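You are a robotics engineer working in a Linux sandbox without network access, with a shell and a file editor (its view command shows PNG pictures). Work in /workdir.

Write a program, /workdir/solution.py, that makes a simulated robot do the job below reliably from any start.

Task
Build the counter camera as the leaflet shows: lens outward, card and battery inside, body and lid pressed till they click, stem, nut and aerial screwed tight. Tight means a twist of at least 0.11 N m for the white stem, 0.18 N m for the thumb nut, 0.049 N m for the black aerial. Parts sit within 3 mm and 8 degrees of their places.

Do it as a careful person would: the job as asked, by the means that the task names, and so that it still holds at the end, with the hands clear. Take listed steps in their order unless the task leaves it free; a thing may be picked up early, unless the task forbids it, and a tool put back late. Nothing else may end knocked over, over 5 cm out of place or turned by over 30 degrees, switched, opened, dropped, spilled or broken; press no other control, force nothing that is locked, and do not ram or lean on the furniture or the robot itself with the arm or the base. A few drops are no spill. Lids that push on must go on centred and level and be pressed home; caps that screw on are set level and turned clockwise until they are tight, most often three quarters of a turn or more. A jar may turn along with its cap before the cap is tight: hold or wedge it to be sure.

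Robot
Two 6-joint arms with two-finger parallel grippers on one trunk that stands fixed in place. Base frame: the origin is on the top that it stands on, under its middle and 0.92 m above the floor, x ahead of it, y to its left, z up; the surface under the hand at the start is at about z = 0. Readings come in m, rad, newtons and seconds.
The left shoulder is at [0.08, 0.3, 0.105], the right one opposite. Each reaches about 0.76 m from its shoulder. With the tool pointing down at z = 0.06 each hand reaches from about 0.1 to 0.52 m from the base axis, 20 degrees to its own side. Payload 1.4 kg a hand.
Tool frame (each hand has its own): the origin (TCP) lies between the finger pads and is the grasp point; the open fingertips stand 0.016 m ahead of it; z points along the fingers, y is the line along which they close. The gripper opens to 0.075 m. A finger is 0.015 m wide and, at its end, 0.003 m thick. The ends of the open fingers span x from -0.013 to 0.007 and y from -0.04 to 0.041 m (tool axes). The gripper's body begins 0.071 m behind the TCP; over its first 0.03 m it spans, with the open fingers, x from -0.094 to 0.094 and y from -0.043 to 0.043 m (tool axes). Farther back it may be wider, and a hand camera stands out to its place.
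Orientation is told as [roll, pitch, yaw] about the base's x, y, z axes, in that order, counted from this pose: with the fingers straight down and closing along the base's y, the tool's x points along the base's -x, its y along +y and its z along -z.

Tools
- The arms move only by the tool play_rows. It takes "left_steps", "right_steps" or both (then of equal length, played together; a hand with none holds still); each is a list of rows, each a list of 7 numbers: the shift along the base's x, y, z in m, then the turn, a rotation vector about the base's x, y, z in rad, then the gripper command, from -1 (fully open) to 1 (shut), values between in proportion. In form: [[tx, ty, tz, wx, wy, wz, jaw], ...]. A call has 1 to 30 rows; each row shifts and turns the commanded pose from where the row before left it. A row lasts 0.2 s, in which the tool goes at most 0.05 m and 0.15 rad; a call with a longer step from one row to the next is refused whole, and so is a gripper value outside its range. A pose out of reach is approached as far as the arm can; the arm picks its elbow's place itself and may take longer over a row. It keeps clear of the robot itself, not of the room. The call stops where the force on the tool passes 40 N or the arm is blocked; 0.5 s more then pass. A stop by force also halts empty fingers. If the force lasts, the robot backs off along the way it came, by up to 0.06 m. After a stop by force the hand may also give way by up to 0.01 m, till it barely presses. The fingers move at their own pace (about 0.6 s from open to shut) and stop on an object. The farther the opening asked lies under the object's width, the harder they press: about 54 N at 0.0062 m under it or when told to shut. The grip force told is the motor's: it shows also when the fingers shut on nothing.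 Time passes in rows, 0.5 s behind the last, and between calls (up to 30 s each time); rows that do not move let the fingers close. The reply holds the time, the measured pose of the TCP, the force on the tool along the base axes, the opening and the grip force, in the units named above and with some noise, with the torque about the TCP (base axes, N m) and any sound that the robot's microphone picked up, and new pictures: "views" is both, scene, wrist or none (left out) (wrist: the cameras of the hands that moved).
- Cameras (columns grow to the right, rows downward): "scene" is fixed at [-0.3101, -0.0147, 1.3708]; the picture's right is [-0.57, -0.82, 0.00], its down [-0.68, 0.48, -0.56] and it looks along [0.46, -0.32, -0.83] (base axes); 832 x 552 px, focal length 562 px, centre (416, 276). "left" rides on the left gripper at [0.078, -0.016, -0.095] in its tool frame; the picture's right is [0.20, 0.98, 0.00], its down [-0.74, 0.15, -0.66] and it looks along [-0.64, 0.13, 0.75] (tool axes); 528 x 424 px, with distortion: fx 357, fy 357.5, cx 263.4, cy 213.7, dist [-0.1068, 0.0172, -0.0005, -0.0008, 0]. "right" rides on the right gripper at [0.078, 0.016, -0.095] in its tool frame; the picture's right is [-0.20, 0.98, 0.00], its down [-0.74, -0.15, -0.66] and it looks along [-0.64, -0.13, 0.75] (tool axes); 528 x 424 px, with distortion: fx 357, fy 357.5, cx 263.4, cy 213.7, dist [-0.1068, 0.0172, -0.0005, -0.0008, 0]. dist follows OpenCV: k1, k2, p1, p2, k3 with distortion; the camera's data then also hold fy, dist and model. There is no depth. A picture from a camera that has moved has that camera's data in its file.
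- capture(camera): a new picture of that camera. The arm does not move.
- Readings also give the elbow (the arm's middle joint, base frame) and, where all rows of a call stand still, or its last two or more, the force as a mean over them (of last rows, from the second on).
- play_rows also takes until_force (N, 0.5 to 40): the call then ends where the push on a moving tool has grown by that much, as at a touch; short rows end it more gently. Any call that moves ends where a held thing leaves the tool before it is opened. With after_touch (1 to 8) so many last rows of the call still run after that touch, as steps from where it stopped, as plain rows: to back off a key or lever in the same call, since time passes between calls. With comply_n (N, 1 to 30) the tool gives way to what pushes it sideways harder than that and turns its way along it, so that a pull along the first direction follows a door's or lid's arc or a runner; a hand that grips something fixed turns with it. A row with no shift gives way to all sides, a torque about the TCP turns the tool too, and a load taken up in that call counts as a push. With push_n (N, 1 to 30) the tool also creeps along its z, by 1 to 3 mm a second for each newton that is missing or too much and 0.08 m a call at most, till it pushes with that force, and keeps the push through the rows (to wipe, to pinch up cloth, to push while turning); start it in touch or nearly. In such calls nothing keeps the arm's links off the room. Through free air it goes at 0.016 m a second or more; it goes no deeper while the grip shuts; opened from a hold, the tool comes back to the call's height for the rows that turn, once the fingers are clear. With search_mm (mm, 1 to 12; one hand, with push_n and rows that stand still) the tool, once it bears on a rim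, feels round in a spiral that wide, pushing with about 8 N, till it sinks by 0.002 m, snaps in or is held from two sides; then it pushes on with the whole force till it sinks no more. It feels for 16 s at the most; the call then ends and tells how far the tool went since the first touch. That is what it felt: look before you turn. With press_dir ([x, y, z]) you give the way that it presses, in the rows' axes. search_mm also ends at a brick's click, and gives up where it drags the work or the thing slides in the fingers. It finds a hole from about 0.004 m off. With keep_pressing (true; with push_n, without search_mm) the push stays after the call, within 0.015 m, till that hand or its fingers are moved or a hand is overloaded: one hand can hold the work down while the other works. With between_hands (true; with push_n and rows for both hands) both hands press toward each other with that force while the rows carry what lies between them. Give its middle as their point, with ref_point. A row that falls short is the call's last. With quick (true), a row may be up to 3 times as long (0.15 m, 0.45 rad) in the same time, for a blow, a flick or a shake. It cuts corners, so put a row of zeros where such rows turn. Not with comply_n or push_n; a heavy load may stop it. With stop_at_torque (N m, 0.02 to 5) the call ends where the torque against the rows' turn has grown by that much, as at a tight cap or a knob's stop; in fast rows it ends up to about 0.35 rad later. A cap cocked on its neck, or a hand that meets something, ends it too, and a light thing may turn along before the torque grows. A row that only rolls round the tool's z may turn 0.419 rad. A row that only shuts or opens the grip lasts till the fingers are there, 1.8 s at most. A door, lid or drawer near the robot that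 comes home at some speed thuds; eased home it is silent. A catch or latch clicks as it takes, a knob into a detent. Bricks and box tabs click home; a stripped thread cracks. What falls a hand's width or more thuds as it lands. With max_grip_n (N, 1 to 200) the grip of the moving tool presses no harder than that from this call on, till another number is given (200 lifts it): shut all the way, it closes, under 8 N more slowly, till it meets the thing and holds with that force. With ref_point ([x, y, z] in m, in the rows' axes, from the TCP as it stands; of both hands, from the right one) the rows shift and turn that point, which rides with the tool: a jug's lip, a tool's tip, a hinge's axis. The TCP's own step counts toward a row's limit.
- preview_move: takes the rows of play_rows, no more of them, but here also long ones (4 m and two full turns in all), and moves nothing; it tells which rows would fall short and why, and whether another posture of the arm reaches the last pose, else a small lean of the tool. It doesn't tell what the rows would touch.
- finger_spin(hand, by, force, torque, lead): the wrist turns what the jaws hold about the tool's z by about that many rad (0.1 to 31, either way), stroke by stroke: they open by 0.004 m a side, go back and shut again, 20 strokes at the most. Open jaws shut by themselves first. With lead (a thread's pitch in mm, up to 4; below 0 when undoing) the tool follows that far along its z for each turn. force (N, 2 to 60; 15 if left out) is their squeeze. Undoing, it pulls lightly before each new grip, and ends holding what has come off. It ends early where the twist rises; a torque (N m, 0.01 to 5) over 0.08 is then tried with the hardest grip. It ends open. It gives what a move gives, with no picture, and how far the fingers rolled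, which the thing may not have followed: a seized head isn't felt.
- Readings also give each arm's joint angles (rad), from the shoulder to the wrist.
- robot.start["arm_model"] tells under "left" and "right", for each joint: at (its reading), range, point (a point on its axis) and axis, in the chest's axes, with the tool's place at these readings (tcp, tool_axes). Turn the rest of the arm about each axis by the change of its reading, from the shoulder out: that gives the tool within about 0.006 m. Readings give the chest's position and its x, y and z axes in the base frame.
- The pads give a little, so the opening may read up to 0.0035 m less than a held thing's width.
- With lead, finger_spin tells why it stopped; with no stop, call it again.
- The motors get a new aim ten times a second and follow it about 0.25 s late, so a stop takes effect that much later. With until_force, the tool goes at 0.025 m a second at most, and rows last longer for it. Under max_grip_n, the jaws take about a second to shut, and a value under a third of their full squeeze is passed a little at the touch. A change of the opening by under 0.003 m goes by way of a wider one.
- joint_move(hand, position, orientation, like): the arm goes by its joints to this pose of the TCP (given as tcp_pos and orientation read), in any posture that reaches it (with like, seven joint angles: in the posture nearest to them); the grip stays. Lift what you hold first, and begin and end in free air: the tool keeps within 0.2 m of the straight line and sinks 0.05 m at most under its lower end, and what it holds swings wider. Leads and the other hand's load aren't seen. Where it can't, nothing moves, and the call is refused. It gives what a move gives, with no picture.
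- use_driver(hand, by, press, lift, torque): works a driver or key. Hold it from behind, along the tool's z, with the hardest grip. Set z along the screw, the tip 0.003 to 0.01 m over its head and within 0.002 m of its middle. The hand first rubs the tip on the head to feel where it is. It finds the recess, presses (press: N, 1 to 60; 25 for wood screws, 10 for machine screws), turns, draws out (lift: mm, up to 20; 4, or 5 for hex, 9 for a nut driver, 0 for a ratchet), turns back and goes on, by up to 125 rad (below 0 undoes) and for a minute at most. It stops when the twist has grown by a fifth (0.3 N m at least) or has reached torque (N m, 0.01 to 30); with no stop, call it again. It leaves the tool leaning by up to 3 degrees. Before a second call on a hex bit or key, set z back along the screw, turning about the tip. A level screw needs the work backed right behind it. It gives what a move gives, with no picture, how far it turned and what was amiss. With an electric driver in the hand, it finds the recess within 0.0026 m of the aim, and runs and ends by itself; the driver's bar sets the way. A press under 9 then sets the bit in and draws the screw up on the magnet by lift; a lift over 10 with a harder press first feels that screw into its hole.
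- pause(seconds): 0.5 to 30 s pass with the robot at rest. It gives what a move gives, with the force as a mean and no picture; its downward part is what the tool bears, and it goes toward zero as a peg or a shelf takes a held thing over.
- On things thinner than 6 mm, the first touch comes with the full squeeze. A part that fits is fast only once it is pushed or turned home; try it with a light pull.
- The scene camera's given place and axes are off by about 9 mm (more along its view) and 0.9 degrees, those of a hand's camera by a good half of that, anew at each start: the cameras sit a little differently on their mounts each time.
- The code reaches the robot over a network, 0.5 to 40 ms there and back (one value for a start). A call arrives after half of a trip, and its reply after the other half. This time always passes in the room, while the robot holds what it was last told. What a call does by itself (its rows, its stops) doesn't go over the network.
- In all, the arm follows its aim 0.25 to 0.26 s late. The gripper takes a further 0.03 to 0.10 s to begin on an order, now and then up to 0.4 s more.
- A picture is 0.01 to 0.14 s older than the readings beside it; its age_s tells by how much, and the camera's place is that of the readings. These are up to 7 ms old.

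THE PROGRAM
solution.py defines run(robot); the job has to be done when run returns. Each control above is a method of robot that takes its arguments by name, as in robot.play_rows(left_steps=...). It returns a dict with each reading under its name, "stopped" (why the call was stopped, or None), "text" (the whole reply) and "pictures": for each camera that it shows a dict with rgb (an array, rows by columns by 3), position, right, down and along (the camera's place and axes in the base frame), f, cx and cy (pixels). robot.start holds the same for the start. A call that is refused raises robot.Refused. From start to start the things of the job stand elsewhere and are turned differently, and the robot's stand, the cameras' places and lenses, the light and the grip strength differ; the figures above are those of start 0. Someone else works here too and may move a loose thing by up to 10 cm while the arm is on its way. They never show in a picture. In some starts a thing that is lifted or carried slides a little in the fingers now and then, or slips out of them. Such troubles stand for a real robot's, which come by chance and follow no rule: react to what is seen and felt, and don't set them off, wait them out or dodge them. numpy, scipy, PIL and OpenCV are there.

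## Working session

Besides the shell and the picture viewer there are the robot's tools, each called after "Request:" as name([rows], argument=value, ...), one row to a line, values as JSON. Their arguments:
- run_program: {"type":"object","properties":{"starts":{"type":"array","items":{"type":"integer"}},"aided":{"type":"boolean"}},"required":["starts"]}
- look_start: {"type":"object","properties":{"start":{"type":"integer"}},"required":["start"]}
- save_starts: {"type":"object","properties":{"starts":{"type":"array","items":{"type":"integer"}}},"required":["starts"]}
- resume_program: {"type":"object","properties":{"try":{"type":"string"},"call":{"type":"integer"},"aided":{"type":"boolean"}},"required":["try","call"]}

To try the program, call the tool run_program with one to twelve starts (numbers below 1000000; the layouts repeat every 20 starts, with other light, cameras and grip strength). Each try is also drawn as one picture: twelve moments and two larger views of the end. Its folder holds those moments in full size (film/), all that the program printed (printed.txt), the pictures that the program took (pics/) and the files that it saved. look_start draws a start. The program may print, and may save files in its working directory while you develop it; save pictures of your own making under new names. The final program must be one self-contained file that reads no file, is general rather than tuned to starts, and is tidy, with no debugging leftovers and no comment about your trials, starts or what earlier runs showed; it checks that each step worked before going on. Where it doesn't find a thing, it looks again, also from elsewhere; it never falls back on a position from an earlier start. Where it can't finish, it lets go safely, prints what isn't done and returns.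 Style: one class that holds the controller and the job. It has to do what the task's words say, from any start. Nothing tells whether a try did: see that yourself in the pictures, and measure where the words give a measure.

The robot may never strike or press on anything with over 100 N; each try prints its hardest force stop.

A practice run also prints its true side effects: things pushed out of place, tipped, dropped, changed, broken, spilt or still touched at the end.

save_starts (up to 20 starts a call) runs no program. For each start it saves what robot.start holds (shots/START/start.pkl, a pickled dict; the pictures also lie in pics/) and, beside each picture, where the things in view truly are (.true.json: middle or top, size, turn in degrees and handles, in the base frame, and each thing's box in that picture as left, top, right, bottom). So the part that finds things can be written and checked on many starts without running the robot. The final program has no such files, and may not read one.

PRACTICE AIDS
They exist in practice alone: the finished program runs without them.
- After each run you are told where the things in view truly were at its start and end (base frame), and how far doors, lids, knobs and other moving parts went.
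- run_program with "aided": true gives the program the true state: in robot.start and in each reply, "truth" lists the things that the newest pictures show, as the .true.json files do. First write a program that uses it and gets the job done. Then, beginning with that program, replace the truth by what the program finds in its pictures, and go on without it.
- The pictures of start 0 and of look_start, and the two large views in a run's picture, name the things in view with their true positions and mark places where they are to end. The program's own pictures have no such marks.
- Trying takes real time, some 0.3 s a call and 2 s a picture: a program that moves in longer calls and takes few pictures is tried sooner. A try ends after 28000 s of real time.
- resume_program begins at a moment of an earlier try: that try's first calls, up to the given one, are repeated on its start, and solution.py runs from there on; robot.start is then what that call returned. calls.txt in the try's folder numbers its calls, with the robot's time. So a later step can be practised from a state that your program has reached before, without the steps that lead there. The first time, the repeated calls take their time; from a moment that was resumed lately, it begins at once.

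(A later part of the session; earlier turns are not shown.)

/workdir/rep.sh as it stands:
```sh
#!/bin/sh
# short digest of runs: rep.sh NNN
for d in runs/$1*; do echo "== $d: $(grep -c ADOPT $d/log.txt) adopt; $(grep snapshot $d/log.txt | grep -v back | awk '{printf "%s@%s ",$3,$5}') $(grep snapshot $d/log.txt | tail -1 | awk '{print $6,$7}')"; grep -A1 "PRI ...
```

Request:
run_program(starts=[65,81,49,50,51,52,53,54], aided=true)

```text
start 65: the program ran to its end; ended at 1084 s after 678 calls; force stops 0; side effects: none; picture: runs/028_start65/film.png
truly, at the start (base frame, m): round black foot middle [0.293, 0.109, 0.017], turned -75.0 degrees; grey arm middle [0.137, 0.134, 0.007], turned -127.0 degrees; red memory card middle [0.231, -0.092, 0.024], turned -78.0 degrees; orange battery middle [0.103, -0.032, 0.029], turned 31.0 degrees; white stem middle [0.38, 0.323, 0.059], turned -97.0 degrees; thumb nut middle [0.326, 0.454, 0.008], turned -86.0 degrees; white camera body middle [0.4, -0.084, 0.036], turned -97.0 degrees; grey lid middle [0.232, -0.209, 0.012], turned 153.0 degrees; black aerial middle [0.373, 0.263, 0.052], turned -97.0 degrees; green tray middle [0.477, -0.287, 0.008], turned -90.0 degrees; blue parts board middle [0.292, 0.303, 0.01], turned -97.0 degrees; small green bag middle [0.248, -0.37, 0.049], its own corners [[0.144, -0.288, 0.049], [0.134, -0.438, 0.049], [0.334, -0.451, 0.048], [0.344, -0.301, 0.048]], 100% lying open; small red bag middle [0.246, -0.367, 0.045], its own corners [[0.137, -0.292, 0.044], [0.136, -0.442, 0.045], [0.336, -0.442, 0.044], [0.337, -0.292, 0.044]], 100% lying open; small red bag middle [0.244, -0.381, 0.051], its own corners [[0.14, -0.298, 0.051], [0.129, -0.447, 0.051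], [0.329, -0.462, 0.05], [0.339, -0.312, 0.051]], 100% lying open; small blue bag middle [0.244, -0.368, 0.037], its own corners [[0.135, -0.294, 0.037], [0.135, -0.444, 0.036], [0.335, -0.443, 0.036], [0.335, -0.293, 0.036]], 100% lying open; small green bag middle [0.246, -0.38, 0.043], its own corners [[0.13, -0.315, 0.043], [0.143, -0.464, 0.042], [0.342, -0.448, 0.042], [0.33, -0.298, 0.042]], 100% lying open
truly, at the end (base frame, m): round black foot middle [0.292, 0.109, 0.017], turned -76.0 degrees; grey arm middle [0.25, 0.121, 0.104], turned -106.0 degrees; white camera body middle [0.219, 0.13, 0.139], turned -105.0 degrees; grey lid middle [0.211, 0.132, 0.178], turned -105.0 degrees; black aerial middle [0.247, 0.122, 0.209], turned -60.0 degrees; small green bag middle [0.248, -0.37, 0.049], its own corners [[0.144, -0.288, 0.049], [0.134, -0.438, 0.049], [0.334, -0.451, 0.048], [0.344, -0.301, 0.048]], 100% lying open; small red bag middle [0.244, -0.381, 0.051], its own corners [[0.14, -0.298, 0.051], [0.129, -0.447, 0.051], [0.329, -0.462, 0.05], [0.339, -0.312, 0.051]], 100% lying open; small red bag middle [0.246, -0.367, 0.045], its own corners [[0.137, -0.292, 0.044], [0.136, -0.442, 0.045], [0.336, -0.442, 0.044], [0.337, -0.292, 0.044]], 100% lying open; small blue bag middle [0.244, -0.368, 0.037], its own corners [[0.135, -0.294, 0.037], [0.135, -0.444, 0.036], [0.335, -0.443, 0.036], [0.335, -0.293, 0.036]], 100% lying open; small red bag middle [0.243, -0.365, 0.033], its own corners [[0.128, -0.299, 0.032], [0.139, -0.448, 0.032], [0.339, -0.433, 0.032], [0.327, -0.284, 0.032]], 100% lying open; flat brown box middle [0.236, -0.374, 0.015], turned -90.0 degrees; blue parts board middle [0.292, 0.303, 0.01], turned -97.0 degrees; green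 tray middle [0.477, -0.287, 0.008], turned -90.0 degrees; blue tray middle [0.477, -0.474, 0.008], turned -90.0 degrees; blue parts block middle [0.254, -0.088, 0.01], turned -79.0 degrees; camera leaflet middle [0.561, 0.084, 0.133], turned -89.0 degrees
truly, parts that move: spares drawer slides from 0 (shut) to 250 (open) mm: 0 at the start, 0 to 0 on the way, 0 at the end
The camera is built.

start 81: the program ran to its end; ended at 1140 s after 715 calls; force stops 0; side effects: none; picture: runs/028_start81/film.png
truly, at the start (base frame, m): round black foot middle [0.35, 0.02, 0.017], turned -90.0 degrees; grey arm middle [0.22, 0.256, 0.015], turned 95.0 degrees; orange battery middle [0.461, -0.004, 0.029], turned 64.0 degrees; white stem middle [0.45, 0.261, 0.059], turned -93.0 degrees; thumb nut middle [0.232, -0.072, 0.008], turned 66.0 degrees; white camera body middle [0.443, -0.161, 0.036], turned -115.0 degrees; grey lid middle [0.112, -0.016, 0.012], turned 112.0 degrees; black aerial middle [0.446, 0.202, 0.052], turned -93.0 degrees; blue parts board middle [0.363, 0.236, 0.01], turned -93.0 degrees; green tray middle [0.527, -0.387, 0.008], turned -90.0 degrees; blue parts block middle [0.272, -0.169, 0.01], turned -56.0 degrees; small green bag middle [0.298, -0.47, 0.049], its own corners [[0.194, -0.388, 0.049], [0.184, -0.538, 0.049], [0.384, -0.551, 0.048], [0.394, -0.401, 0.048]], 100% lying open; small red bag middle [0.296, -0.467, 0.045], its own corners [[0.187, -0.392, 0.044], [0.186, -0.542, 0.045], [0.386, -0.542, 0.044], [0.387, -0.392, 0.044]], 100% lying open; small red bag middle [0.297, -0.469, 0.041], its own corners [[0.187, -0.394, 0.041], [0.188, -0.544, 0.041], [0.388, -0.544, 0.04], [0.387, -0.394,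 0.04]], 100% lying open; small blue bag middle [0.294, -0.468, 0.037], its own corners [[0.185, -0.394, 0.037], [0.185, -0.544, 0.036], [0.385, -0.543, 0.036], [0.385, -0.393, 0.036]], 100% lying open; small red bag middle [0.293, -0.465, 0.033], its own corners [[0.178, -0.399, 0.032], [0.189, -0.548, 0.032], [0.389, -0.533, 0.032], [0.377, -0.384, 0.032]], 100% lying open
truly, at the end (base frame, m): round black foot middle [0.35, 0.02, 0.017], turned -90.0 degrees; orange battery middle [0.262, 0.049, 0.154], turned 72.0 degrees; thumb nut middle [0.35, 0.02, 0.119], turned -14.0 degrees; white camera body middle [0.278, 0.043, 0.139], turned -108.0 degrees; grey lid middle [0.112, -0.016, 0.012], turned 112.0 degrees; black aerial middle [0.446, 0.202, 0.052], turned -93.0 degrees; small green bag middle [0.298, -0.47, 0.049], its own corners [[0.194, -0.388, 0.049], [0.184, -0.538, 0.049], [0.384, -0.551, 0.048], [0.394, -0.401, 0.048]], 100% lying open; small red bag middle [0.296, -0.467, 0.045], its own corners [[0.187, -0.392, 0.044], [0.186, -0.542, 0.045], [0.386, -0.542, 0.044], [0.387, -0.392, 0.044]], 100% lying open; small red bag middle [0.294, -0.481, 0.051], its own corners [[0.19, -0.398, 0.051], [0.179, -0.547, 0.051], [0.379, -0.562, 0.05], [0.389, -0.412, 0.051]], 100% lying open; small blue bag middle [0.296, -0.48, 0.047], its own corners [[0.19, -0.4, 0.047], [0.183, -0.55, 0.047], [0.383, -0.559, 0.046], [0.39, -0.409, 0.046]], 100% lying open; small red bag middle [0.297, -0.469, 0.041], its own corners [[0.187, -0.394, 0.041], [0.188, -0.544, 0.041], [0.388, -0.544, 0.04], [0.387, -0.394, 0.04]], 100% lying open; small blue bag middle [0.294, -0.468, 0.037], its own corners [[0.185, -0.394, 0.037], [0.185, -0.544, 0.036], [0.385, -0.543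, 0.036], [0.385, -0.393, 0.036]], 100% lying open; small green bag middle [0.296, -0.48, 0.043], its own corners [[0.18, -0.415, 0.043], [0.193, -0.564, 0.042], [0.392, -0.548, 0.042], [0.38, -0.398, 0.042]], 100% lying open; small red bag middle [0.293, -0.465, 0.033], its own corners [[0.178, -0.399, 0.032], [0.189, -0.548, 0.032], [0.389, -0.533, 0.032], [0.377, -0.384, 0.032]], 100% lying open; small blue bag middle [0.294, -0.481, 0.039], its own corners [[0.189, -0.399, 0.039], [0.18, -0.549, 0.038], [0.379, -0.562, 0.038], [0.389, -0.412, 0.038]], 100% lying open; blue parts board middle [0.363, 0.236, 0.01], turned -93.0 degrees
truly, parts that move: spares drawer slides from 0 (shut) to 250 (open) mm: 0 at the start, 0 to 0 on the way, 0 at the end; stationery drawer slides from 0 (shut) to 250 (open) mm: 0 at the start, 0 to 0 on the way, 0 at the end
Giving up: too many setbacks. Not done: lid, aerial

start 49: the program ran to its end; ended at 1205 s after 816 calls; force stops 0; side effects: none; picture: runs/028_start49/film.png
truly, at the start (base frame, m): round black foot middle [0.153, -0.034, 0.017], turned 30.0 degrees; grey arm middle [0.26, 0.227, 0.023], turned 126.0 degrees; red memory card middle [0.191, -0.193, 0.024], turned -95.0 degrees; orange battery middle [0.275, -0.11, 0.029], turned 70.0 degrees; white stem middle [0.394, 0.26, 0.059], turned -74.0 degrees; thumb nut middle [0.368, 0.163, 0.016], turned 77.0 degrees; white camera body middle [0.391, -0.212, 0.036], turned 68.0 degrees; grey lid middle [0.409, -0.075, 0.012], turned -13.0 degrees; black aerial middle [0.411, 0.202, 0.052], turned -74.0 degrees; green tray middle [0.477, -0.387, 0.008], turned -90.0 degrees; blue parts board middle [0.321, 0.207, 0.01],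 turned -74.0 degrees; blue parts block middle [0.216, -0.195, 0.01], turned -95.0 degrees; small green bag middle [0.248, -0.47, 0.049], its own corners [[0.144, -0.388, 0.049], [0.134, -0.538, 0.049], [0.334, -0.551, 0.048], [0.344, -0.401, 0.048]], 100% lying open; small red bag middle [0.246, -0.467, 0.045], its own corners [[0.137, -0.392, 0.044], [0.136, -0.542, 0.045], [0.336, -0.542, 0.044], [0.337, -0.392, 0.044]], 100% lying open; small red bag middle [0.247, -0.469, 0.041], its own corners [[0.137, -0.394, 0.041], [0.138, -0.544, 0.041], [0.338, -0.544, 0.04], [0.337, -0.394, 0.04]], 100% lying open; small blue bag middle [0.244, -0.468, 0.037], its own corners [[0.135, -0.394, 0.037], [0.135, -0.544, 0.036], [0.335, -0.543, 0.036], [0.335, -0.393, 0.036]], 100% lying open
truly, at the end (base frame, m): round black foot middle [0.153, -0.034, 0.017], turned 30.0 degrees; grey arm middle [0.187, -0.006, 0.104], turned 130.0 degrees; white stem middle [0.153, -0.034, 0.073], turned -133.0 degrees; thumb nut middle [0.153, -0.034, 0.119], turned -129.0 degrees; white camera body middle [0.211, 0.015, 0.139], turned 130.0 degrees; grey lid middle [0.218, 0.02, 0.177], turned -49.0 degrees; black aerial middle [0.189, -0.004, 0.209], turned -178.0 degrees; small green bag middle [0.248, -0.47, 0.049], its own corners [[0.144, -0.388, 0.049], [0.134, -0.538, 0.049], [0.334, -0.551, 0.048], [0.344, -0.401, 0.048]], 100% lying open; small red bag middle [0.246, -0.467, 0.045], its own corners [[0.137, -0.392, 0.044], [0.136, -0.542, 0.045], [0.336, -0.542, 0.044], [0.337, -0.392, 0.044]], 100% lying open; small red bag middle [0.244, -0.481, 0.051], its own corners [[0.14, -0.398, 0.051], [0.129, -0.547, 0.051], [0.329, -0.562, 0.05], [0.339, -0.412, 0.051]], 100%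 lying open; small red bag middle [0.247, -0.469, 0.041], its own corners [[0.137, -0.394, 0.041], [0.138, -0.544, 0.041], [0.338, -0.544, 0.04], [0.337, -0.394, 0.04]], 100% lying open; small blue bag middle [0.246, -0.48, 0.047], its own corners [[0.14, -0.4, 0.047], [0.133, -0.55, 0.047], [0.333, -0.559, 0.046], [0.34, -0.409, 0.046]], 100% lying open; small blue bag middle [0.244, -0.468, 0.037], its own corners [[0.135, -0.394, 0.037], [0.135, -0.544, 0.036], [0.335, -0.543, 0.036], [0.335, -0.393, 0.036]], 100% lying open; small green bag middle [0.246, -0.48, 0.043], its own corners [[0.13, -0.415, 0.043], [0.143, -0.564, 0.042], [0.342, -0.548, 0.042], [0.33, -0.398, 0.042]], 100% lying open; small red bag middle [0.243, -0.465, 0.033], its own corners [[0.128, -0.399, 0.032], [0.139, -0.548, 0.032], [0.339, -0.533, 0.032], [0.327, -0.384, 0.032]], 100% lying open; small blue bag middle [0.244, -0.481, 0.039], its own corners [[0.139, -0.399, 0.039], [0.13, -0.549, 0.038], [0.329, -0.562, 0.038], [0.339, -0.412, 0.038]], 100% lying open
truly, parts that move: spares drawer slides from 0 (shut) to 250 (open) mm: 0 at the start, 0 to 0 on the way, 0 at the end; stationery drawer slides from 0 (shut) to 250 (open) mm: 0 at the start, 0 to 0 on the way, 0 at the end
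The camera is built.

start 50: the program ran to its end; ended at 1193 s after 729 calls; force stops 0; side effects: none; picture: runs/028_start50/film.png
truly, at the start (base frame, m): round black foot middle [0.289, 0.112, 0.017], turned -89.0 degrees; grey arm middle [0.204, 0.278, 0.018], turned -19.0 degrees; red memory card middle [0.194, -0.141, 0.024], turned -86.0 degrees; orange battery middle [0.23, -0.029, 0.029], turned 122.0 degrees; white stem middle [0.361, 0.323, 0.059], turned -99.0 degrees; thumb nut middle [0.388, 0.071, 0.008], turned 159.0 degrees; white camera body middle [0.414, -0.041, 0.036], turned 172.0 degrees; grey lid middle [0.145, -0.045, 0.012], turned 42.0 degrees; black aerial middle [0.352, 0.263, 0.052], turned -99.0 degrees; green tray middle [0.477, -0.287, 0.008], turned -90.0 degrees; blue parts board middle [0.272, 0.306, 0.01], turned -99.0 degrees; small green bag middle [0.248, -0.37, 0.049], its own corners [[0.144, -0.288, 0.049], [0.134, -0.438, 0.049], [0.334, -0.451, 0.048], [0.344, -0.301, 0.048]], 100% lying open; small red bag middle [0.246, -0.367, 0.045], its own corners [[0.137, -0.292, 0.044], [0.136, -0.442, 0.045], [0.336, -0.442, 0.044], [0.337, -0.292, 0.044]], 100% lying open; small red bag middle [0.244, -0.381, 0.051], its own corners [[0.14, -0.298, 0.051], [0.129, -0.447, 0.051], [0.329, -0.462, 0.05], [0.339, -0.312, 0.051]], 100% lying open; small blue bag middle [0.244, -0.368, 0.037], its own corners [[0.135, -0.294, 0.037], [0.135, -0.444, 0.036], [0.335, -0.443, 0.036], [0.335, -0.293, 0.036]], 100% lying open; small green bag middle [0.246, -0.38, 0.043], its own corners [[0.13, -0.315, 0.043], [0.143, -0.464, 0.042], [0.342, -0.448, 0.042], [0.33, -0.298, 0.042]], 100% lying open
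truly, at the end (base frame, m): round black foot middle [0.289, 0.112, 0.017], turned -89.0 degrees; grey arm middle [0.293, 0.156, 0.104], turned 175.0 degrees; white stem middle [0.289, 0.112, 0.073], turned -82.0 degrees; thumb nut middle [0.289, 0.112, 0.119], turned 33.0 degrees; white camera body middle [0.295, 0.188, 0.139], turned 176.0 degrees; grey lid middle [0.296, 0.196, 0.178], turned 176.0 degrees; black aerial middle [0.293, 0.159, 0.209], turned -44.0 degrees; small green bag middle [0.248, -0.37, 0.049], its own corners [[0.144, -0.288, 0.049], [0.134, -0.438, 0.049], [0.334, -0.451, 0.048], [0.344, -0.301, 0.048]], 100% lying open; small red bag middle [0.244, -0.381, 0.051], its own corners [[0.14, -0.298, 0.051], [0.129, -0.447, 0.051], [0.329, -0.462, 0.05], [0.339, -0.312, 0.051]], 100% lying open; small blue bag middle [0.246, -0.38, 0.047], its own corners [[0.14, -0.3, 0.047], [0.133, -0.45, 0.047], [0.333, -0.459, 0.046], [0.34, -0.309, 0.046]], 100% lying open; small red bag middle [0.246, -0.367, 0.045], its own corners [[0.137, -0.292, 0.044], [0.136, -0.442, 0.045], [0.336, -0.442, 0.044], [0.337, -0.292, 0.044]], 100% lying open; small blue bag middle [0.244, -0.368, 0.037], its own corners [[0.135, -0.294, 0.037], [0.135, -0.444, 0.036], [0.335, -0.443, 0.036], [0.335, -0.293, 0.036]], 100% lying open; small red bag middle [0.243, -0.365, 0.033], its own corners [[0.128, -0.299, 0.032], [0.139, -0.448, 0.032], [0.339, -0.433, 0.032], [0.327, -0.284, 0.032]], 100% lying open; blue parts board middle [0.272, 0.306, 0.01], turned -99.0 degrees; green tray middle [0.477, -0.287, 0.008], turned -90.0 degrees; blue tray middle [0.477, -0.474, 0.008], turned -90.0 degrees
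truly, parts that move: spares drawer slides from 0 (shut) to 250 (open) mm: 0 at the start, 0 to 0 on the way, 0 at the end; stationery drawer slides from 0 (shut) to 250 (open) mm: 0 at the start, 0 to 0 on the way, 0 at the end
The camera is built.

start 51: the program ran to its end; ended at 1188 s after 787 calls; force stops 0; side effects: none; picture: runs/028_start51/film.png
truly, at the start (base frame, m): round black foot middle [0.393, -0.034, 0.017], turned 66.0 degrees; grey arm middle [0.223, 0.097, 0.007], turned -15.0 degrees; red memory card middle [0.278, -0.226, 0.024], turned -91.0 degrees; orange battery middle [0.467, 0.099, 0.029], turned 148.0 degrees; white stem middle [0.452, 0.233, 0.059], turned -91.0 degrees; thumb nut middle [0.188, 0.283, 0.008], turned 157.0 degrees; white camera body middle [0.469, -0.2, 0.036], turned -148.0 degrees; grey lid middle [0.133, -0.063, 0.012], turned 130.0 degrees; black aerial middle [0.452, 0.173, 0.052], turned -91.0 degrees; blue parts board middle [0.367, 0.203, 0.01], turned -91.0 degrees; blue parts block middle [0.304, -0.226, 0.01], turned -91.0 degrees; green tray middle [0.527, -0.387, 0.008], turned -90.0 degrees; small green bag middle [0.298, -0.47, 0.049], its own corners [[0.194, -0.388, 0.049], [0.184, -0.538, 0.049], [0.384, -0.551, 0.048], [0.394, -0.401, 0.048]], 100% lying open; small red bag middle [0.296, -0.467, 0.045], its own corners [[0.187, -0.392, 0.044], [0.186, -0.542, 0.045], [0.386, -0.542, 0.044], [0.387, -0.392, 0.044]], 100% lying open; small red bag middle [0.297, -0.469, 0.041], its own corners [[0.187, -0.394, 0.041], [0.188, -0.544, 0.041], [0.388, -0.544, 0.04], [0.387, -0.394, 0.04]], 100% lying open; small blue bag middle [0.294, -0.468, 0.037], its own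 corners [[0.185, -0.394, 0.037], [0.185, -0.544, 0.036], [0.385, -0.543, 0.036], [0.385, -0.393, 0.036]], 100% lying open
truly, at the end (base frame, m): round black foot middle [0.393, -0.034, 0.017], turned 66.0 degrees; grey arm middle [0.35, -0.041, 0.104], turned -81.0 degrees; white stem middle [0.393, -0.034, 0.073], turned -69.0 degrees; thumb nut middle [0.393, -0.034, 0.119], turned 51.0 degrees; white camera body middle [0.318, -0.046, 0.139], turned -81.0 degrees; grey lid middle [0.309, -0.047, 0.178], turned 99.0 degrees; black aerial middle [0.347, -0.041, 0.209], turned -60.0 degrees; small green bag middle [0.298, -0.47, 0.049], its own corners [[0.194, -0.388, 0.049], [0.184, -0.538, 0.049], [0.384, -0.551, 0.048], [0.394, -0.401, 0.048]], 100% lying open; small red bag middle [0.296, -0.467, 0.045], its own corners [[0.187, -0.392, 0.044], [0.186, -0.542, 0.045], [0.386, -0.542, 0.044], [0.387, -0.392, 0.044]], 100% lying open; small red bag middle [0.294, -0.481, 0.051], its own corners [[0.19, -0.398, 0.051], [0.179, -0.547, 0.051], [0.379, -0.562, 0.05], [0.389, -0.412, 0.051]], 100% lying open; small green bag middle [0.296, -0.48, 0.043], its own corners [[0.18, -0.415, 0.043], [0.193, -0.564, 0.042], [0.392, -0.548, 0.042], [0.38, -0.398, 0.042]], 100% lying open; small red bag middle [0.293, -0.465, 0.033], its own corners [[0.178, -0.399, 0.032], [0.189, -0.548, 0.032], [0.389, -0.533, 0.032], [0.377, -0.384, 0.032]], 100% lying open; blue parts block middle [0.304, -0.226, 0.01], turned -91.0 degrees; blue parts board middle [0.367, 0.203, 0.01], turned -91.0 degrees; green tray middle [0.527, -0.387, 0.008], turned -90.0 degrees; blue tray middle [0.527, -0.574, 0.008], turned -90.0 degrees
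truly, parts that move: spares drawer slides from 0 (shut) to 250 (open) mm: 0 at the start, 0 to 0 on the way, 0 at the end; stationery drawer slides from 0 (shut) to 250 (open) mm: 0 at the start, 0 to 0 on the way, 0 at the end
The camera is built.

start 52: the program ran to its end; ended at 1237 s after 832 calls; force stops 0; side effects: none; picture: runs/028_start52/film.png
truly, at the start (base frame, m): round black foot middle [0.33, 0.012, 0.017], turned -70.0 degrees; grey arm middle [0.361, 0.221, 0.015], turned 174.0 degrees; orange battery middle [0.185, -0.161, 0.029], turned -10.0 degrees; white stem middle [0.46, 0.243, 0.059], turned -87.0 degrees; thumb nut middle [0.217, 0.156, 0.008], turned -98.0 degrees; white camera body middle [0.471, -0.118, 0.036], turned 97.0 degrees; grey lid middle [0.151, 0.081, 0.012], turned 180.0 degrees; black aerial middle [0.463, 0.183, 0.052], turned -87.0 degrees; blue parts board middle [0.376, 0.209, 0.01], turned -87.0 degrees; green tray middle [0.527, -0.387, 0.008], turned -90.0 degrees; small green bag middle [0.298, -0.47, 0.049], its own corners [[0.194, -0.388, 0.049], [0.184, -0.538, 0.049], [0.384, -0.551, 0.048], [0.394, -0.401, 0.048]], 100% lying open; small red bag middle [0.296, -0.467, 0.045], its own corners [[0.187, -0.392, 0.044], [0.186, -0.542, 0.045], [0.386, -0.542, 0.044], [0.387, -0.392, 0.044]], 100% lying open; small red bag middle [0.297, -0.469, 0.041], its own corners [[0.187, -0.394, 0.041], [0.188, -0.544, 0.041], [0.388, -0.544, 0.04], [0.387, -0.394, 0.04]], 100% lying open; small blue bag middle [0.294, -0.468, 0.037], its own corners [[0.185, -0.394, 0.037], [0.185, -0.544, 0.036], [0.385, -0.543, 0.036], [0.385, -0.393, 0.036]], 100% lying open; small red bag middle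 [0.293, -0.465, 0.033], its own corners [[0.178, -0.399, 0.032], [0.189, -0.548, 0.032], [0.389, -0.533, 0.032], [0.377, -0.384, 0.032]], 100% lying open; small red bag middle [0.294, -0.481, 0.051], its own corners [[0.19, -0.398, 0.051], [0.179, -0.547, 0.051], [0.379, -0.562, 0.05], [0.389, -0.412, 0.051]], 100% lying open
truly, at the end (base frame, m): round black foot middle [0.33, 0.012, 0.017], turned -70.0 degrees; grey arm middle [0.32, 0.055, 0.104], turned -168.0 degrees; white stem middle [0.33, 0.012, 0.073], turned -156.0 degrees; thumb nut middle [0.33, 0.012, 0.119], turned -70.0 degrees; white camera body middle [0.313, 0.086, 0.139], turned -168.0 degrees; grey lid middle [0.311, 0.094, 0.178], turned -167.0 degrees; black aerial middle [0.503, -0.085, 0.007], turned 153.0 degrees; small green bag middle [0.298, -0.47, 0.049], its own corners [[0.194, -0.388, 0.049], [0.184, -0.538, 0.049], [0.384, -0.551, 0.048], [0.394, -0.401, 0.048]], 100% lying open; small red bag middle [0.296, -0.467, 0.045], its own corners [[0.187, -0.392, 0.044], [0.186, -0.542, 0.045], [0.386, -0.542, 0.044], [0.387, -0.392, 0.044]], 100% lying open; small red bag middle [0.294, -0.481, 0.051], its own corners [[0.19, -0.398, 0.051], [0.179, -0.547, 0.051], [0.379, -0.562, 0.05], [0.389, -0.412, 0.051]], 100% lying open; small red bag middle [0.297, -0.469, 0.041], its own corners [[0.187, -0.394, 0.041], [0.188, -0.544, 0.041], [0.388, -0.544, 0.04], [0.387, -0.394, 0.04]], 100% lying open; small blue bag middle [0.294, -0.468, 0.037], its own corners [[0.185, -0.394, 0.037], [0.185, -0.544, 0.036], [0.385, -0.543, 0.036], [0.385, -0.393, 0.036]], 100% lying open; small green bag middle [0.296, -0.48, 0.043], its own corners [[0.18, -0.415, 0.043], [0.193, -0.564, 0.042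], [0.392, -0.548, 0.042], [0.38, -0.398, 0.042]], 100% lying open; small red bag middle [0.293, -0.465, 0.033], its own corners [[0.178, -0.399, 0.032], [0.189, -0.548, 0.032], [0.389, -0.533, 0.032], [0.377, -0.384, 0.032]], 100% lying open; flat brown box middle [0.286, -0.474, 0.015], turned -90.0 degrees; blue parts board middle [0.376, 0.209, 0.01], turned -87.0 degrees
truly, parts that move: spares drawer slides from 0 (shut) to 250 (open) mm: 0 at the start, 0 to 0 on the way, 0 at the end; stationery drawer slides from 0 (shut) to 250 (open) mm: 0 at the start, 0 to 0 on the way, 0 at the end
Giving up: too many setbacks. Not done: aerial

start 53: the program ran to its end; ended at 1632 s after 960 calls; force stops 0; side effects: none; picture: runs/028_start53/film.png
truly, at the start (base frame, m): round black foot middle [0.17, 0.008, 0.017], turned 101.0 degrees; grey arm middle [0.438, 0.078, 0.007], turned 38.0 degrees; red memory card middle [0.285, -0.137, 0.024], turned -112.0 degrees; orange battery middle [0.301, 0.082, 0.029], turned -136.0 degrees; white stem middle [0.444, 0.271, 0.059], turned -108.0 degrees; thumb nut middle [0.525, 0.227, 0.008], turned 167.0 degrees; white camera body middle [0.458, -0.073, 0.036], turned -27.0 degrees; grey lid middle [0.209, -0.24, 0.012], turned 81.0 degrees; black aerial middle [0.426, 0.214, 0.052], turned -108.0 degrees; blue parts board middle [0.354, 0.268, 0.01], turned -108.0 degrees; small green bag middle [0.298, -0.42, 0.049], its own corners [[0.194, -0.338, 0.049], [0.184, -0.488, 0.049], [0.384, -0.501, 0.048], [0.394, -0.351, 0.048]], 100% lying open; small red bag middle [0.296, -0.417, 0.045], its own corners [[0.187, -0.342, 0.044], [0.186, -0.492, 0.045], [0.386, -0.492, 0.044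], [0.387, -0.342, 0.044]], 100% lying open; green tray middle [0.527, -0.337, 0.008], turned -90.0 degrees; small blue bag middle [0.294, -0.418, 0.037], its own corners [[0.185, -0.344, 0.037], [0.185, -0.494, 0.036], [0.385, -0.493, 0.036], [0.385, -0.343, 0.036]], 100% lying open; small red bag middle [0.293, -0.415, 0.033], its own corners [[0.178, -0.349, 0.032], [0.189, -0.498, 0.032], [0.389, -0.483, 0.032], [0.377, -0.334, 0.032]], 100% lying open; small red bag middle [0.294, -0.431, 0.051], its own corners [[0.19, -0.348, 0.051], [0.179, -0.497, 0.051], [0.379, -0.512, 0.05], [0.389, -0.362, 0.051]], 100% lying open
truly, at the end (base frame, m): round black foot middle [0.17, 0.009, 0.017], turned 101.0 degrees; grey arm middle [0.181, -0.034, 0.104], turned 13.0 degrees; red memory card middle [0.187, -0.06, 0.166], turned -166.0 degrees; orange battery middle [0.487, 0.129, 0.009], turned 137.0 degrees; white stem middle [0.17, 0.009, 0.073], turned -138.0 degrees; thumb nut middle [0.17, 0.009, 0.119], turned 95.0 degrees; white camera body middle [0.188, -0.065, 0.139], turned 14.0 degrees; grey lid middle [0.209, -0.24, 0.012], turned 81.0 degrees; black aerial middle [0.426, 0.214, 0.052], turned -108.0 degrees; small green bag middle [0.298, -0.42, 0.049], its own corners [[0.194, -0.338, 0.049], [0.184, -0.488, 0.049], [0.384, -0.501, 0.048], [0.394, -0.351, 0.048]], 100% lying open; small red bag middle [0.294, -0.431, 0.051], its own corners [[0.19, -0.348, 0.051], [0.179, -0.497, 0.051], [0.379, -0.512, 0.05], [0.389, -0.362, 0.051]], 100% lying open; small red bag middle [0.296, -0.417, 0.045], its own corners [[0.187, -0.342, 0.044], [0.186, -0.492, 0.045], [0.386, -0.492, 0.044], [0.387, -0.342, 0.044]], 100% lying open; small green bag middle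 [0.296, -0.43, 0.043], its own corners [[0.18, -0.365, 0.043], [0.193, -0.514, 0.042], [0.392, -0.498, 0.042], [0.38, -0.348, 0.042]], 100% lying open; small blue bag middle [0.294, -0.418, 0.037], its own corners [[0.185, -0.344, 0.037], [0.185, -0.494, 0.036], [0.385, -0.493, 0.036], [0.385, -0.343, 0.036]], 100% lying open; small red bag middle [0.293, -0.415, 0.033], its own corners [[0.178, -0.349, 0.032], [0.189, -0.498, 0.032], [0.389, -0.483, 0.032], [0.377, -0.334, 0.032]], 100% lying open; flat brown box middle [0.286, -0.424, 0.015], turned -90.0 degrees
truly, parts that move: spares drawer slides from 0 (shut) to 250 (open) mm: 0 at the start, 0 to 0 on the way, 0 at the end; stationery drawer slides from 0 (shut) to 250 (open) mm: 0 at the start, 0 to 0 on the way, 0 at the end
Giving up: too many setbacks. Not done: battery, lid, aerial

start 54: the program ran to its end; ended at 1520 s after 940 calls; force stops 0; side effects: none; picture: runs/028_start54/film.png
truly, at the start (base frame, m): round black foot middle [0.344, 0.077, 0.017], turned -92.0 degrees; grey arm middle [0.244, 0.233, 0.016], turned 128.0 degrees; red memory card middle [0.131, -0.017, 0.024], turned -90.0 degrees; orange battery middle [0.437, -0.142, 0.029], turned 135.0 degrees; white stem middle [0.437, 0.334, 0.059], turned -77.0 degrees; thumb nut middle [0.352, 0.313, 0.016], turned 103.0 degrees; white camera body middle [0.469, -0.059, 0.036], turned -159.0 degrees; grey lid middle [0.231, 0.074, 0.012], turned -170.0 degrees; black aerial middle [0.45, 0.276, 0.052], turned -77.0 degrees; blue parts board middle [0.361, 0.286, 0.01], turned -77.0 degrees; small green bag middle [0.298, -0.42, 0.049], its own corners [[0.194, -0.338, 0.049], [0.184, -0.488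, 0.049], [0.384, -0.501, 0.048], [0.394, -0.351, 0.048]], 100% lying open; small red bag middle [0.296, -0.417, 0.045], its own corners [[0.187, -0.342, 0.044], [0.186, -0.492, 0.045], [0.386, -0.492, 0.044], [0.387, -0.342, 0.044]], 100% lying open; green tray middle [0.527, -0.337, 0.008], turned -90.0 degrees; small blue bag middle [0.294, -0.418, 0.037], its own corners [[0.185, -0.344, 0.037], [0.185, -0.494, 0.036], [0.385, -0.493, 0.036], [0.385, -0.343, 0.036]], 100% lying open; small red bag middle [0.293, -0.415, 0.033], its own corners [[0.178, -0.349, 0.032], [0.189, -0.498, 0.032], [0.389, -0.483, 0.032], [0.377, -0.334, 0.032]], 100% lying open; small red bag middle [0.294, -0.431, 0.051], its own corners [[0.19, -0.348, 0.051], [0.179, -0.497, 0.051], [0.379, -0.512, 0.05], [0.389, -0.362, 0.051]], 100% lying open
truly, at the end (base frame, m): round black foot middle [0.344, 0.077, 0.017], turned -92.0 degrees; grey arm middle [0.32, 0.114, 0.104], turned -148.0 degrees; white stem middle [0.344, 0.077, 0.073], turned -75.0 degrees; thumb nut middle [0.344, 0.077, 0.119], turned 46.0 degrees; white camera body middle [0.303, 0.141, 0.139], turned -147.0 degrees; grey lid middle [0.298, 0.148, 0.178], turned -147.0 degrees; black aerial middle [0.319, 0.117, 0.209], turned -149.0 degrees; small green bag middle [0.298, -0.42, 0.049], its own corners [[0.194, -0.338, 0.049], [0.184, -0.488, 0.049], [0.384, -0.501, 0.048], [0.394, -0.351, 0.048]], 100% lying open; small red bag middle [0.294, -0.431, 0.051], its own corners [[0.19, -0.348, 0.051], [0.179, -0.497, 0.051], [0.379, -0.512, 0.05], [0.389, -0.362, 0.051]], 100% lying open; small red bag middle [0.296, -0.417, 0.045], its own corners [[0.187, -0.342, 0.044], [0.186, -0.492, 0.045], [0.386, -0.492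, 0.044], [0.387, -0.342, 0.044]], 100% lying open; small green bag middle [0.296, -0.43, 0.043], its own corners [[0.18, -0.365, 0.043], [0.193, -0.514, 0.042], [0.392, -0.498, 0.042], [0.38, -0.348, 0.042]], 100% lying open; small blue bag middle [0.294, -0.418, 0.037], its own corners [[0.185, -0.344, 0.037], [0.185, -0.494, 0.036], [0.385, -0.493, 0.036], [0.385, -0.343, 0.036]], 100% lying open; small blue bag middle [0.294, -0.431, 0.039], its own corners [[0.189, -0.349, 0.039], [0.18, -0.499, 0.038], [0.379, -0.512, 0.038], [0.389, -0.362, 0.038]], 100% lying open; small red bag middle [0.293, -0.415, 0.033], its own corners [[0.178, -0.349, 0.032], [0.189, -0.498, 0.032], [0.389, -0.483, 0.032], [0.377, -0.334, 0.032]], 100% lying open; small green bag middle [0.292, -0.428, 0.035], its own corners [[0.177, -0.361, 0.034], [0.189, -0.511, 0.034], [0.389, -0.495, 0.034], [0.377, -0.346, 0.034]], 100% lying open; blue parts board middle [0.361, 0.286, 0.01], turned -77.0 degrees
truly, parts that move: stationery drawer slides from 0 (shut) to 250 (open) mm: 0 at the start, 0 to 0 on the way, 0 at the end; spares drawer slides from 0 (shut) to 250 (open) mm: 0 at the start, 0 to 0 on the way, 0 at the end
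The camera is built.
```

```bash
cd /workdir && ./rep.sh 028; grep -H "^FINAL\|^MOVED\|^SLID\|^TUG\|^SWING" runs/028*/log.txt | sed 's/runs.028_start//; s/.log.txt//' | cut -c1-130
```

```text
== runs/028_start49: 13 adopt; stem@30 arm@146 nut@179 body@437 card@473 battery@506 lid@545 aerial@596 secure@811  t1192 cpu209
the left arm found no free way @ 474 PRINT The camera is built. 

465 snap 1;594 snap 2;643 pop 1;809 snap 2;
== runs/028_start50: 13 adopt; stem@62 arm@190 nut@220 body@394 card@436 battery@474 lid@513 aerial@556 secure@724  t1179 cpu205
PRINT The camera is built. 

431 snap 1;556 snap 2;584 pop 1;721 snap 2;
== runs/028_start51: 13 adopt; stem@55 arm@169 nut@206 body@471 card@505 battery@541 lid@576 aerial@612 secure@782  t1179 cpu205
the left arm found no free way @ 207 the left arm found no free way @ 209 PRINT The camera is built. 

497 snap 1;609 snap 2;647 pop 1;774 snap 2;
== runs/028_start52: 16 adopt; stem@56 arm@187 nut@236 body@435 card@476 battery@513 lid@550 aerial@634  t1227 cpu273
no hand gets the lid to its seat @ 550 no hand gets the lid to its seat @ 568 no hand gets the lid to its seat @ 570 the fingers missed the aerial @ 766 the fingers missed the aerial @ 777 the fingers missed the aerial @ 788 the fingers missed the aerial @ 798 the fingers missed the aerial @ 809 the fingers missed the aerial @ 819 the fingers missed the aerial @ 829 PRINT Giving up: too many setbacks. Not done: aerial 

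468 snap 1;631 snap 2;757 thud 2;
== runs/028_start53: 17 adopt; stem@32 arm@168 nut@221 body@428 card@473 battery@504  t1621 cpu407
the battery slipped out of the fingers @ 516 found no battery @ 594 found no battery @ 670 found no battery @ 746 the battery was not where it had been seen @ 805 found no battery @ 882 found no battery @ 958 PRINT Giving up: too many setbacks. Not done: battery, lid, aerial 

468 snap 1;516 thud 1;
== runs/028_start54: 14 adopt; stem@230 arm@352 nut@388 body@577 card@631 battery@672 lid@722 aerial@784 secure@936  t1511 cpu306
PRINT The camera is built. 

623 snap 1;705 pop 0;719 snap 1;781 snap 2;827 pop 1;933 snap 2;
== runs/028_start65: 14 adopt; stem@32 arm@143 nut@180 body@347 card@386 battery@421 lid@479 aerial@526 secure@674  t1075 cpu180
PRINT The camera is built. 

381 snap 1;523 snap 2;554 pop 1;671 snap 2;
== runs/028_start81: 16 adopt; stem@66 arm@198 nut@291 body@481 card@521 battery@571 lid@621  t1125 cpu260
the arm was not where it had been seen @ 201 the arm slipped out of the fingers @ 228 no hand gets the lid to its seat @ 621 no hand gets the lid to its seat @ 625 no hand gets the lid to its seat @ 627 found no lid @ 703 no hand gets the lid to its seat @ 709 no hand gets the lid to its seat @ 711 no hand gets the lid to its seat @ 713 PRINT Giving up: too many setbacks. Not done: lid, aerial 

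513 snap 1;
49:MOVED 156 arm [0.26, 0.227, 0.023] 126.0 [0.259, 0.238, 0.023] 133.0 7
49:SLID 160 arm [  6.5  -1.4   2.2 -24.8   8.  121. ]
49:FINAL foot 30 stem-foot -163 arm-stem -97 nut-stem 4 aerial-body 52
50:FINAL foot -89 stem-foot 7 arm-stem -103 nut-stem 115 aerial-body 140
51:SLID 271 nut [  2.   -3.6  -2.2 -12.5  33.6 -32.7]
51:SLID 487 body [  3.6   1.6  -1.6  -9.1 -70.5   4.5]
51:SLID 490 body [-3.4 -1.5  1.8  9.5 69.2 -5.7]
51:SLID 555 battery [-4.1 -0.5 -3.3 -4.7 71.2 -9.1]
51:SLID 629 aerial [  2.2   4.4  -4.7  63.9  58.4 -82.1]
51:SLID 634 aerial [ -1.8  -3.9   5.1 -49.3 -74.8  68.7]
51:FINAL foot 66 stem-foot -135 arm-stem -12 nut-stem 120 aerial-body 21
52:SLID 200 arm [  7.7  -1.2   0.3  14.3 -30.  145.7]
52:SLID 450 body [ 0.5  0.3 -4.9  3.7 -6.6  6.6]
52:SLID 605 lid [  0.1  -0.4  -6.7 -35.8   2.3   2.7]
52:SLID 681 aerial [ 0.6 -1.1 -3.3 33.1 10.3 -2. ]
52:SLID 698 aerial [ -0.8  -3.3  -7.5 -80.1  33.7 -74.3]
52:SLID 702 aerial [  2.5  -0.3   8.5  52.7 -52.3  63.3]
52:SLID 703 aerial [-2.1  3.  -0.8 26.9 18.5  0.7]
52:SLID 719 aerial [ -2.   -4.4  -8.9 -85.8  48.5 -83.3]
52:SLID 724 aerial [  2.8   1.7   9.7  67.9 -60.7  83.7]
52:SLID 752 aerial [  0.1  -2.6  -4.2 -52.9   8.5 -38. ]
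53:SLID 182 arm [  -5.4   -0.2   -0.1    6.7  -19.3 -118.3]
54:FINAL foot -92 stem-foot 17 arm-stem -73 nut-stem 121 aerial-body -2
65:MOVED 152 arm [0.137, 0.134, 0.007] -127.0 [0.141, 0.144, 0.007] -139.0 0
65:SLID 155 arm [  -9.8   -0.3   -4.    54.     6.  -195. ]
65:SLID 157 arm [ -0.6  -1.6   4.2 -53.8 -16.6  -8.8]
65:SLID 451 battery [  0.1  -4.4  -2.1 -75.3   2.1   4.2]
65:FINAL foot -76 stem-foot -18 arm-stem -12 nut-stem -140 aerial-body 45
81:SLID 78 stem [-1.6  0.5 -3.1 -4.8  4.1 11.5]
81:MOVED 199 arm [0.22, 0.256, 0.015] 95.0 [0.169, 0.223, 0.007] 99.0 0
```

```bash
cd /workdir && W=170 ./lg.sh runs/028_start81 621 715 "play" | cut -c1-150 | awk 'NR<14 || /ADOPT|PRINT/' ; cat rp.py; cat lg.sh; grep "^    " runs/028_start81/log.txt | cut -c1-100
```

```text
"""offline helpers: load saved pictures, set readings from them"""
from devx import *
import json,glob
from PIL import Image
def load(run,n):
    f=glob.glob(f'/workdir/runs/{run}/pics/{n:03d}_*.json')[0];d=json.load(open(f));d['rgb']=np.array(Image.open(f[:-4]+'png').convert('RGB'))
    return f.split('_')[-1][:-5],d
def nominal(h):
    st=pickle.load(open('/workdir/shots/0/start.pkl','rb'));c=CameraBuilder(Record(start=st));return c.value[h,'camera']
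def goto(c,h,d):
    T=from_axes([d['right'],d['down'],d['along']],d['position'])@inv(nominal(h));r=dict(c.reply)
    q,m=None,None
    for near in(c.arms[h].q,c.joints_for(h,T)[0]):
        q,ok=c.ideal_joints(h,T,near,60)
        if ok and (q>c.arms[h].limits[0]-.02).all() and (q<c.arms[h].limits[1]+.02).all():break
    r[h+'_tcp_pos']=T[:3,3];r[h+'_orientation']=Rotation.from_matrix((T@FINGERS_DOWN)[:3,:3]).as_euler('xyz');r[h+'_joint angles']=np.insert(q,2,0);c.take_readings(r)
def files(run):
    caps=[int(l.split()[0]) for l in open(f'/workdir/runs/{run}/calls.txt') if 'capture' in l]
    fs=sorted((f for f in glob.glob(f'/workdir/runs/{run}/pics/*.json') if not f.split('/')[-1].startswith('000')),key=lambda f:int(f.split('/')[-1].split('_')[0]))
    return dict(zip(caps,fs[-len(caps):] if len(fs)>len(caps) else fs))
def load(run,n):
    f=files(run)[n];d=json.load(open(f));d['rgb']=np.array(Image.open(f[:-4]+'png').convert('RGB'))
    return f.split('_')[-1][:-5],d
def overlay(pic,fits,scale=2):
    im=cv2.resize(pic.rgb[...,::-1],None,fx=scale,fy=scale,interpolation=cv2.INTER_CUBIC);im=cv2.LUT(im,(255*(np.arange(256)/255.)**.75).astype(np.uint8))
    for v in fits:
        for (a,b),hit in zip(v.seen.pixels*scale+.5,v.hits):cv2.circle(im,(int(a*8),int(b*8)),9,(0,255,0) if hit else (0,0,255),-1,cv2.LINE_AA,3)
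    return im[::-1,::-1].copy()
def convert(c):
    A=np.eye(len(c.cov))
    for k,v in c.value.items():
        if v.ndim==2:A[c.slot[k],c.slot[k]]=adjoint(v)
    c.cov=A@c.cov@A.T;return c
def state(run,n,cls=None):
    s=int(run.split('start')[1]);st=pickle.load(open('/workdir/shots/0/start.pkl','rb'))
    c=(cls or CameraBuilder)(Record(start=st));c.__dict__.update(pickle.load(open(f'/workdir/runs/{run}/st/{n:03d}.pkl','rb')));return c
def snap(run,tag,cls=None):
    st=pickle.load(open('/workdir/shots/0/start.pkl','rb'))
    c=(cls or CameraBuilder)(Record(start=st));c.__dict__.update(pickle.load(open(f'/workdir/runs/{run}/snap_{tag}.pkl','rb')));return c
#!/bin/sh
# lg.sh RUN FROM TO [grep -v pattern]
awk -v a=$2 -v b=$3 '/^#/{n=substr($1,2)+0} n>=a&&n<=b' runs/$1/log.txt | grep -v "${4:-^===}" | sed "s/ play / /; s/  */ /g; s/\[ /[/g; s/'max_grip_n'/mg/; s/'until_force'/uf/; s/'stop_at_torque'/st/; s/the torque grew by the amount asked; cm/TQ/; s/ t[0-9]* / /; s/\.\([] ]\)/\1/g" | cut -c1-${W:-150}
    stem [443 257  58] y30 t1 | true [450, 261, 59] -93.0 0 trust 4
    aerial [439 197  52] y-132 t0 | true [446, 202, 52] -93.0 0 trust 4
    battery [450  -9  28] y64 t0 | true [461, -4, 29] 64.0 0 trust 4
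    leaflet [617 -69 132] y-95 t0 | true [621, -61, 133] -93.0 0 trust 4
    arm [214 260  23] y94 t7 | true [220, 256, 15] 95.0 8 trust 4
    block [ 259 -173   10] y-57 t0 | true [272, -169, 10] -56.0 0 trust 4
    body [ 430 -166   37] y-116 t0 | true [443, -161, 36] -115.0 0 trust 4
    lid [101 -17  12] y111 t0 | true [112, -16, 12] 112.0 0 trust 4
    nut [220 -74   8] y81 t0 | true [232, -72, 8] 66.0 0 trust 4
    board [356 232   6] y-94 t0 | true [363, 236, 10] -93.0 0 trust 4
    foot [340  16  17] y0 t0 | true [350, 20, 17] -90.0 0 trust 4
    card [ 238 -187   24] y-57 t1 | true [251, -184, 24] -56.0 0 trust 2awk: fatal: cannot open file `runs/runs/028_start81/log.txt' for reading: No such file or directory
```

```bash
cd /workdir && W=170 ./lg.sh runs/028_start52 634 768 "xxxx" | cut -c1-140 | grep -v "n1 \["
```

```text
awk: fatal: cannot open file `runs/runs/028_start52/log.txt' for reading: No such file or directory
```

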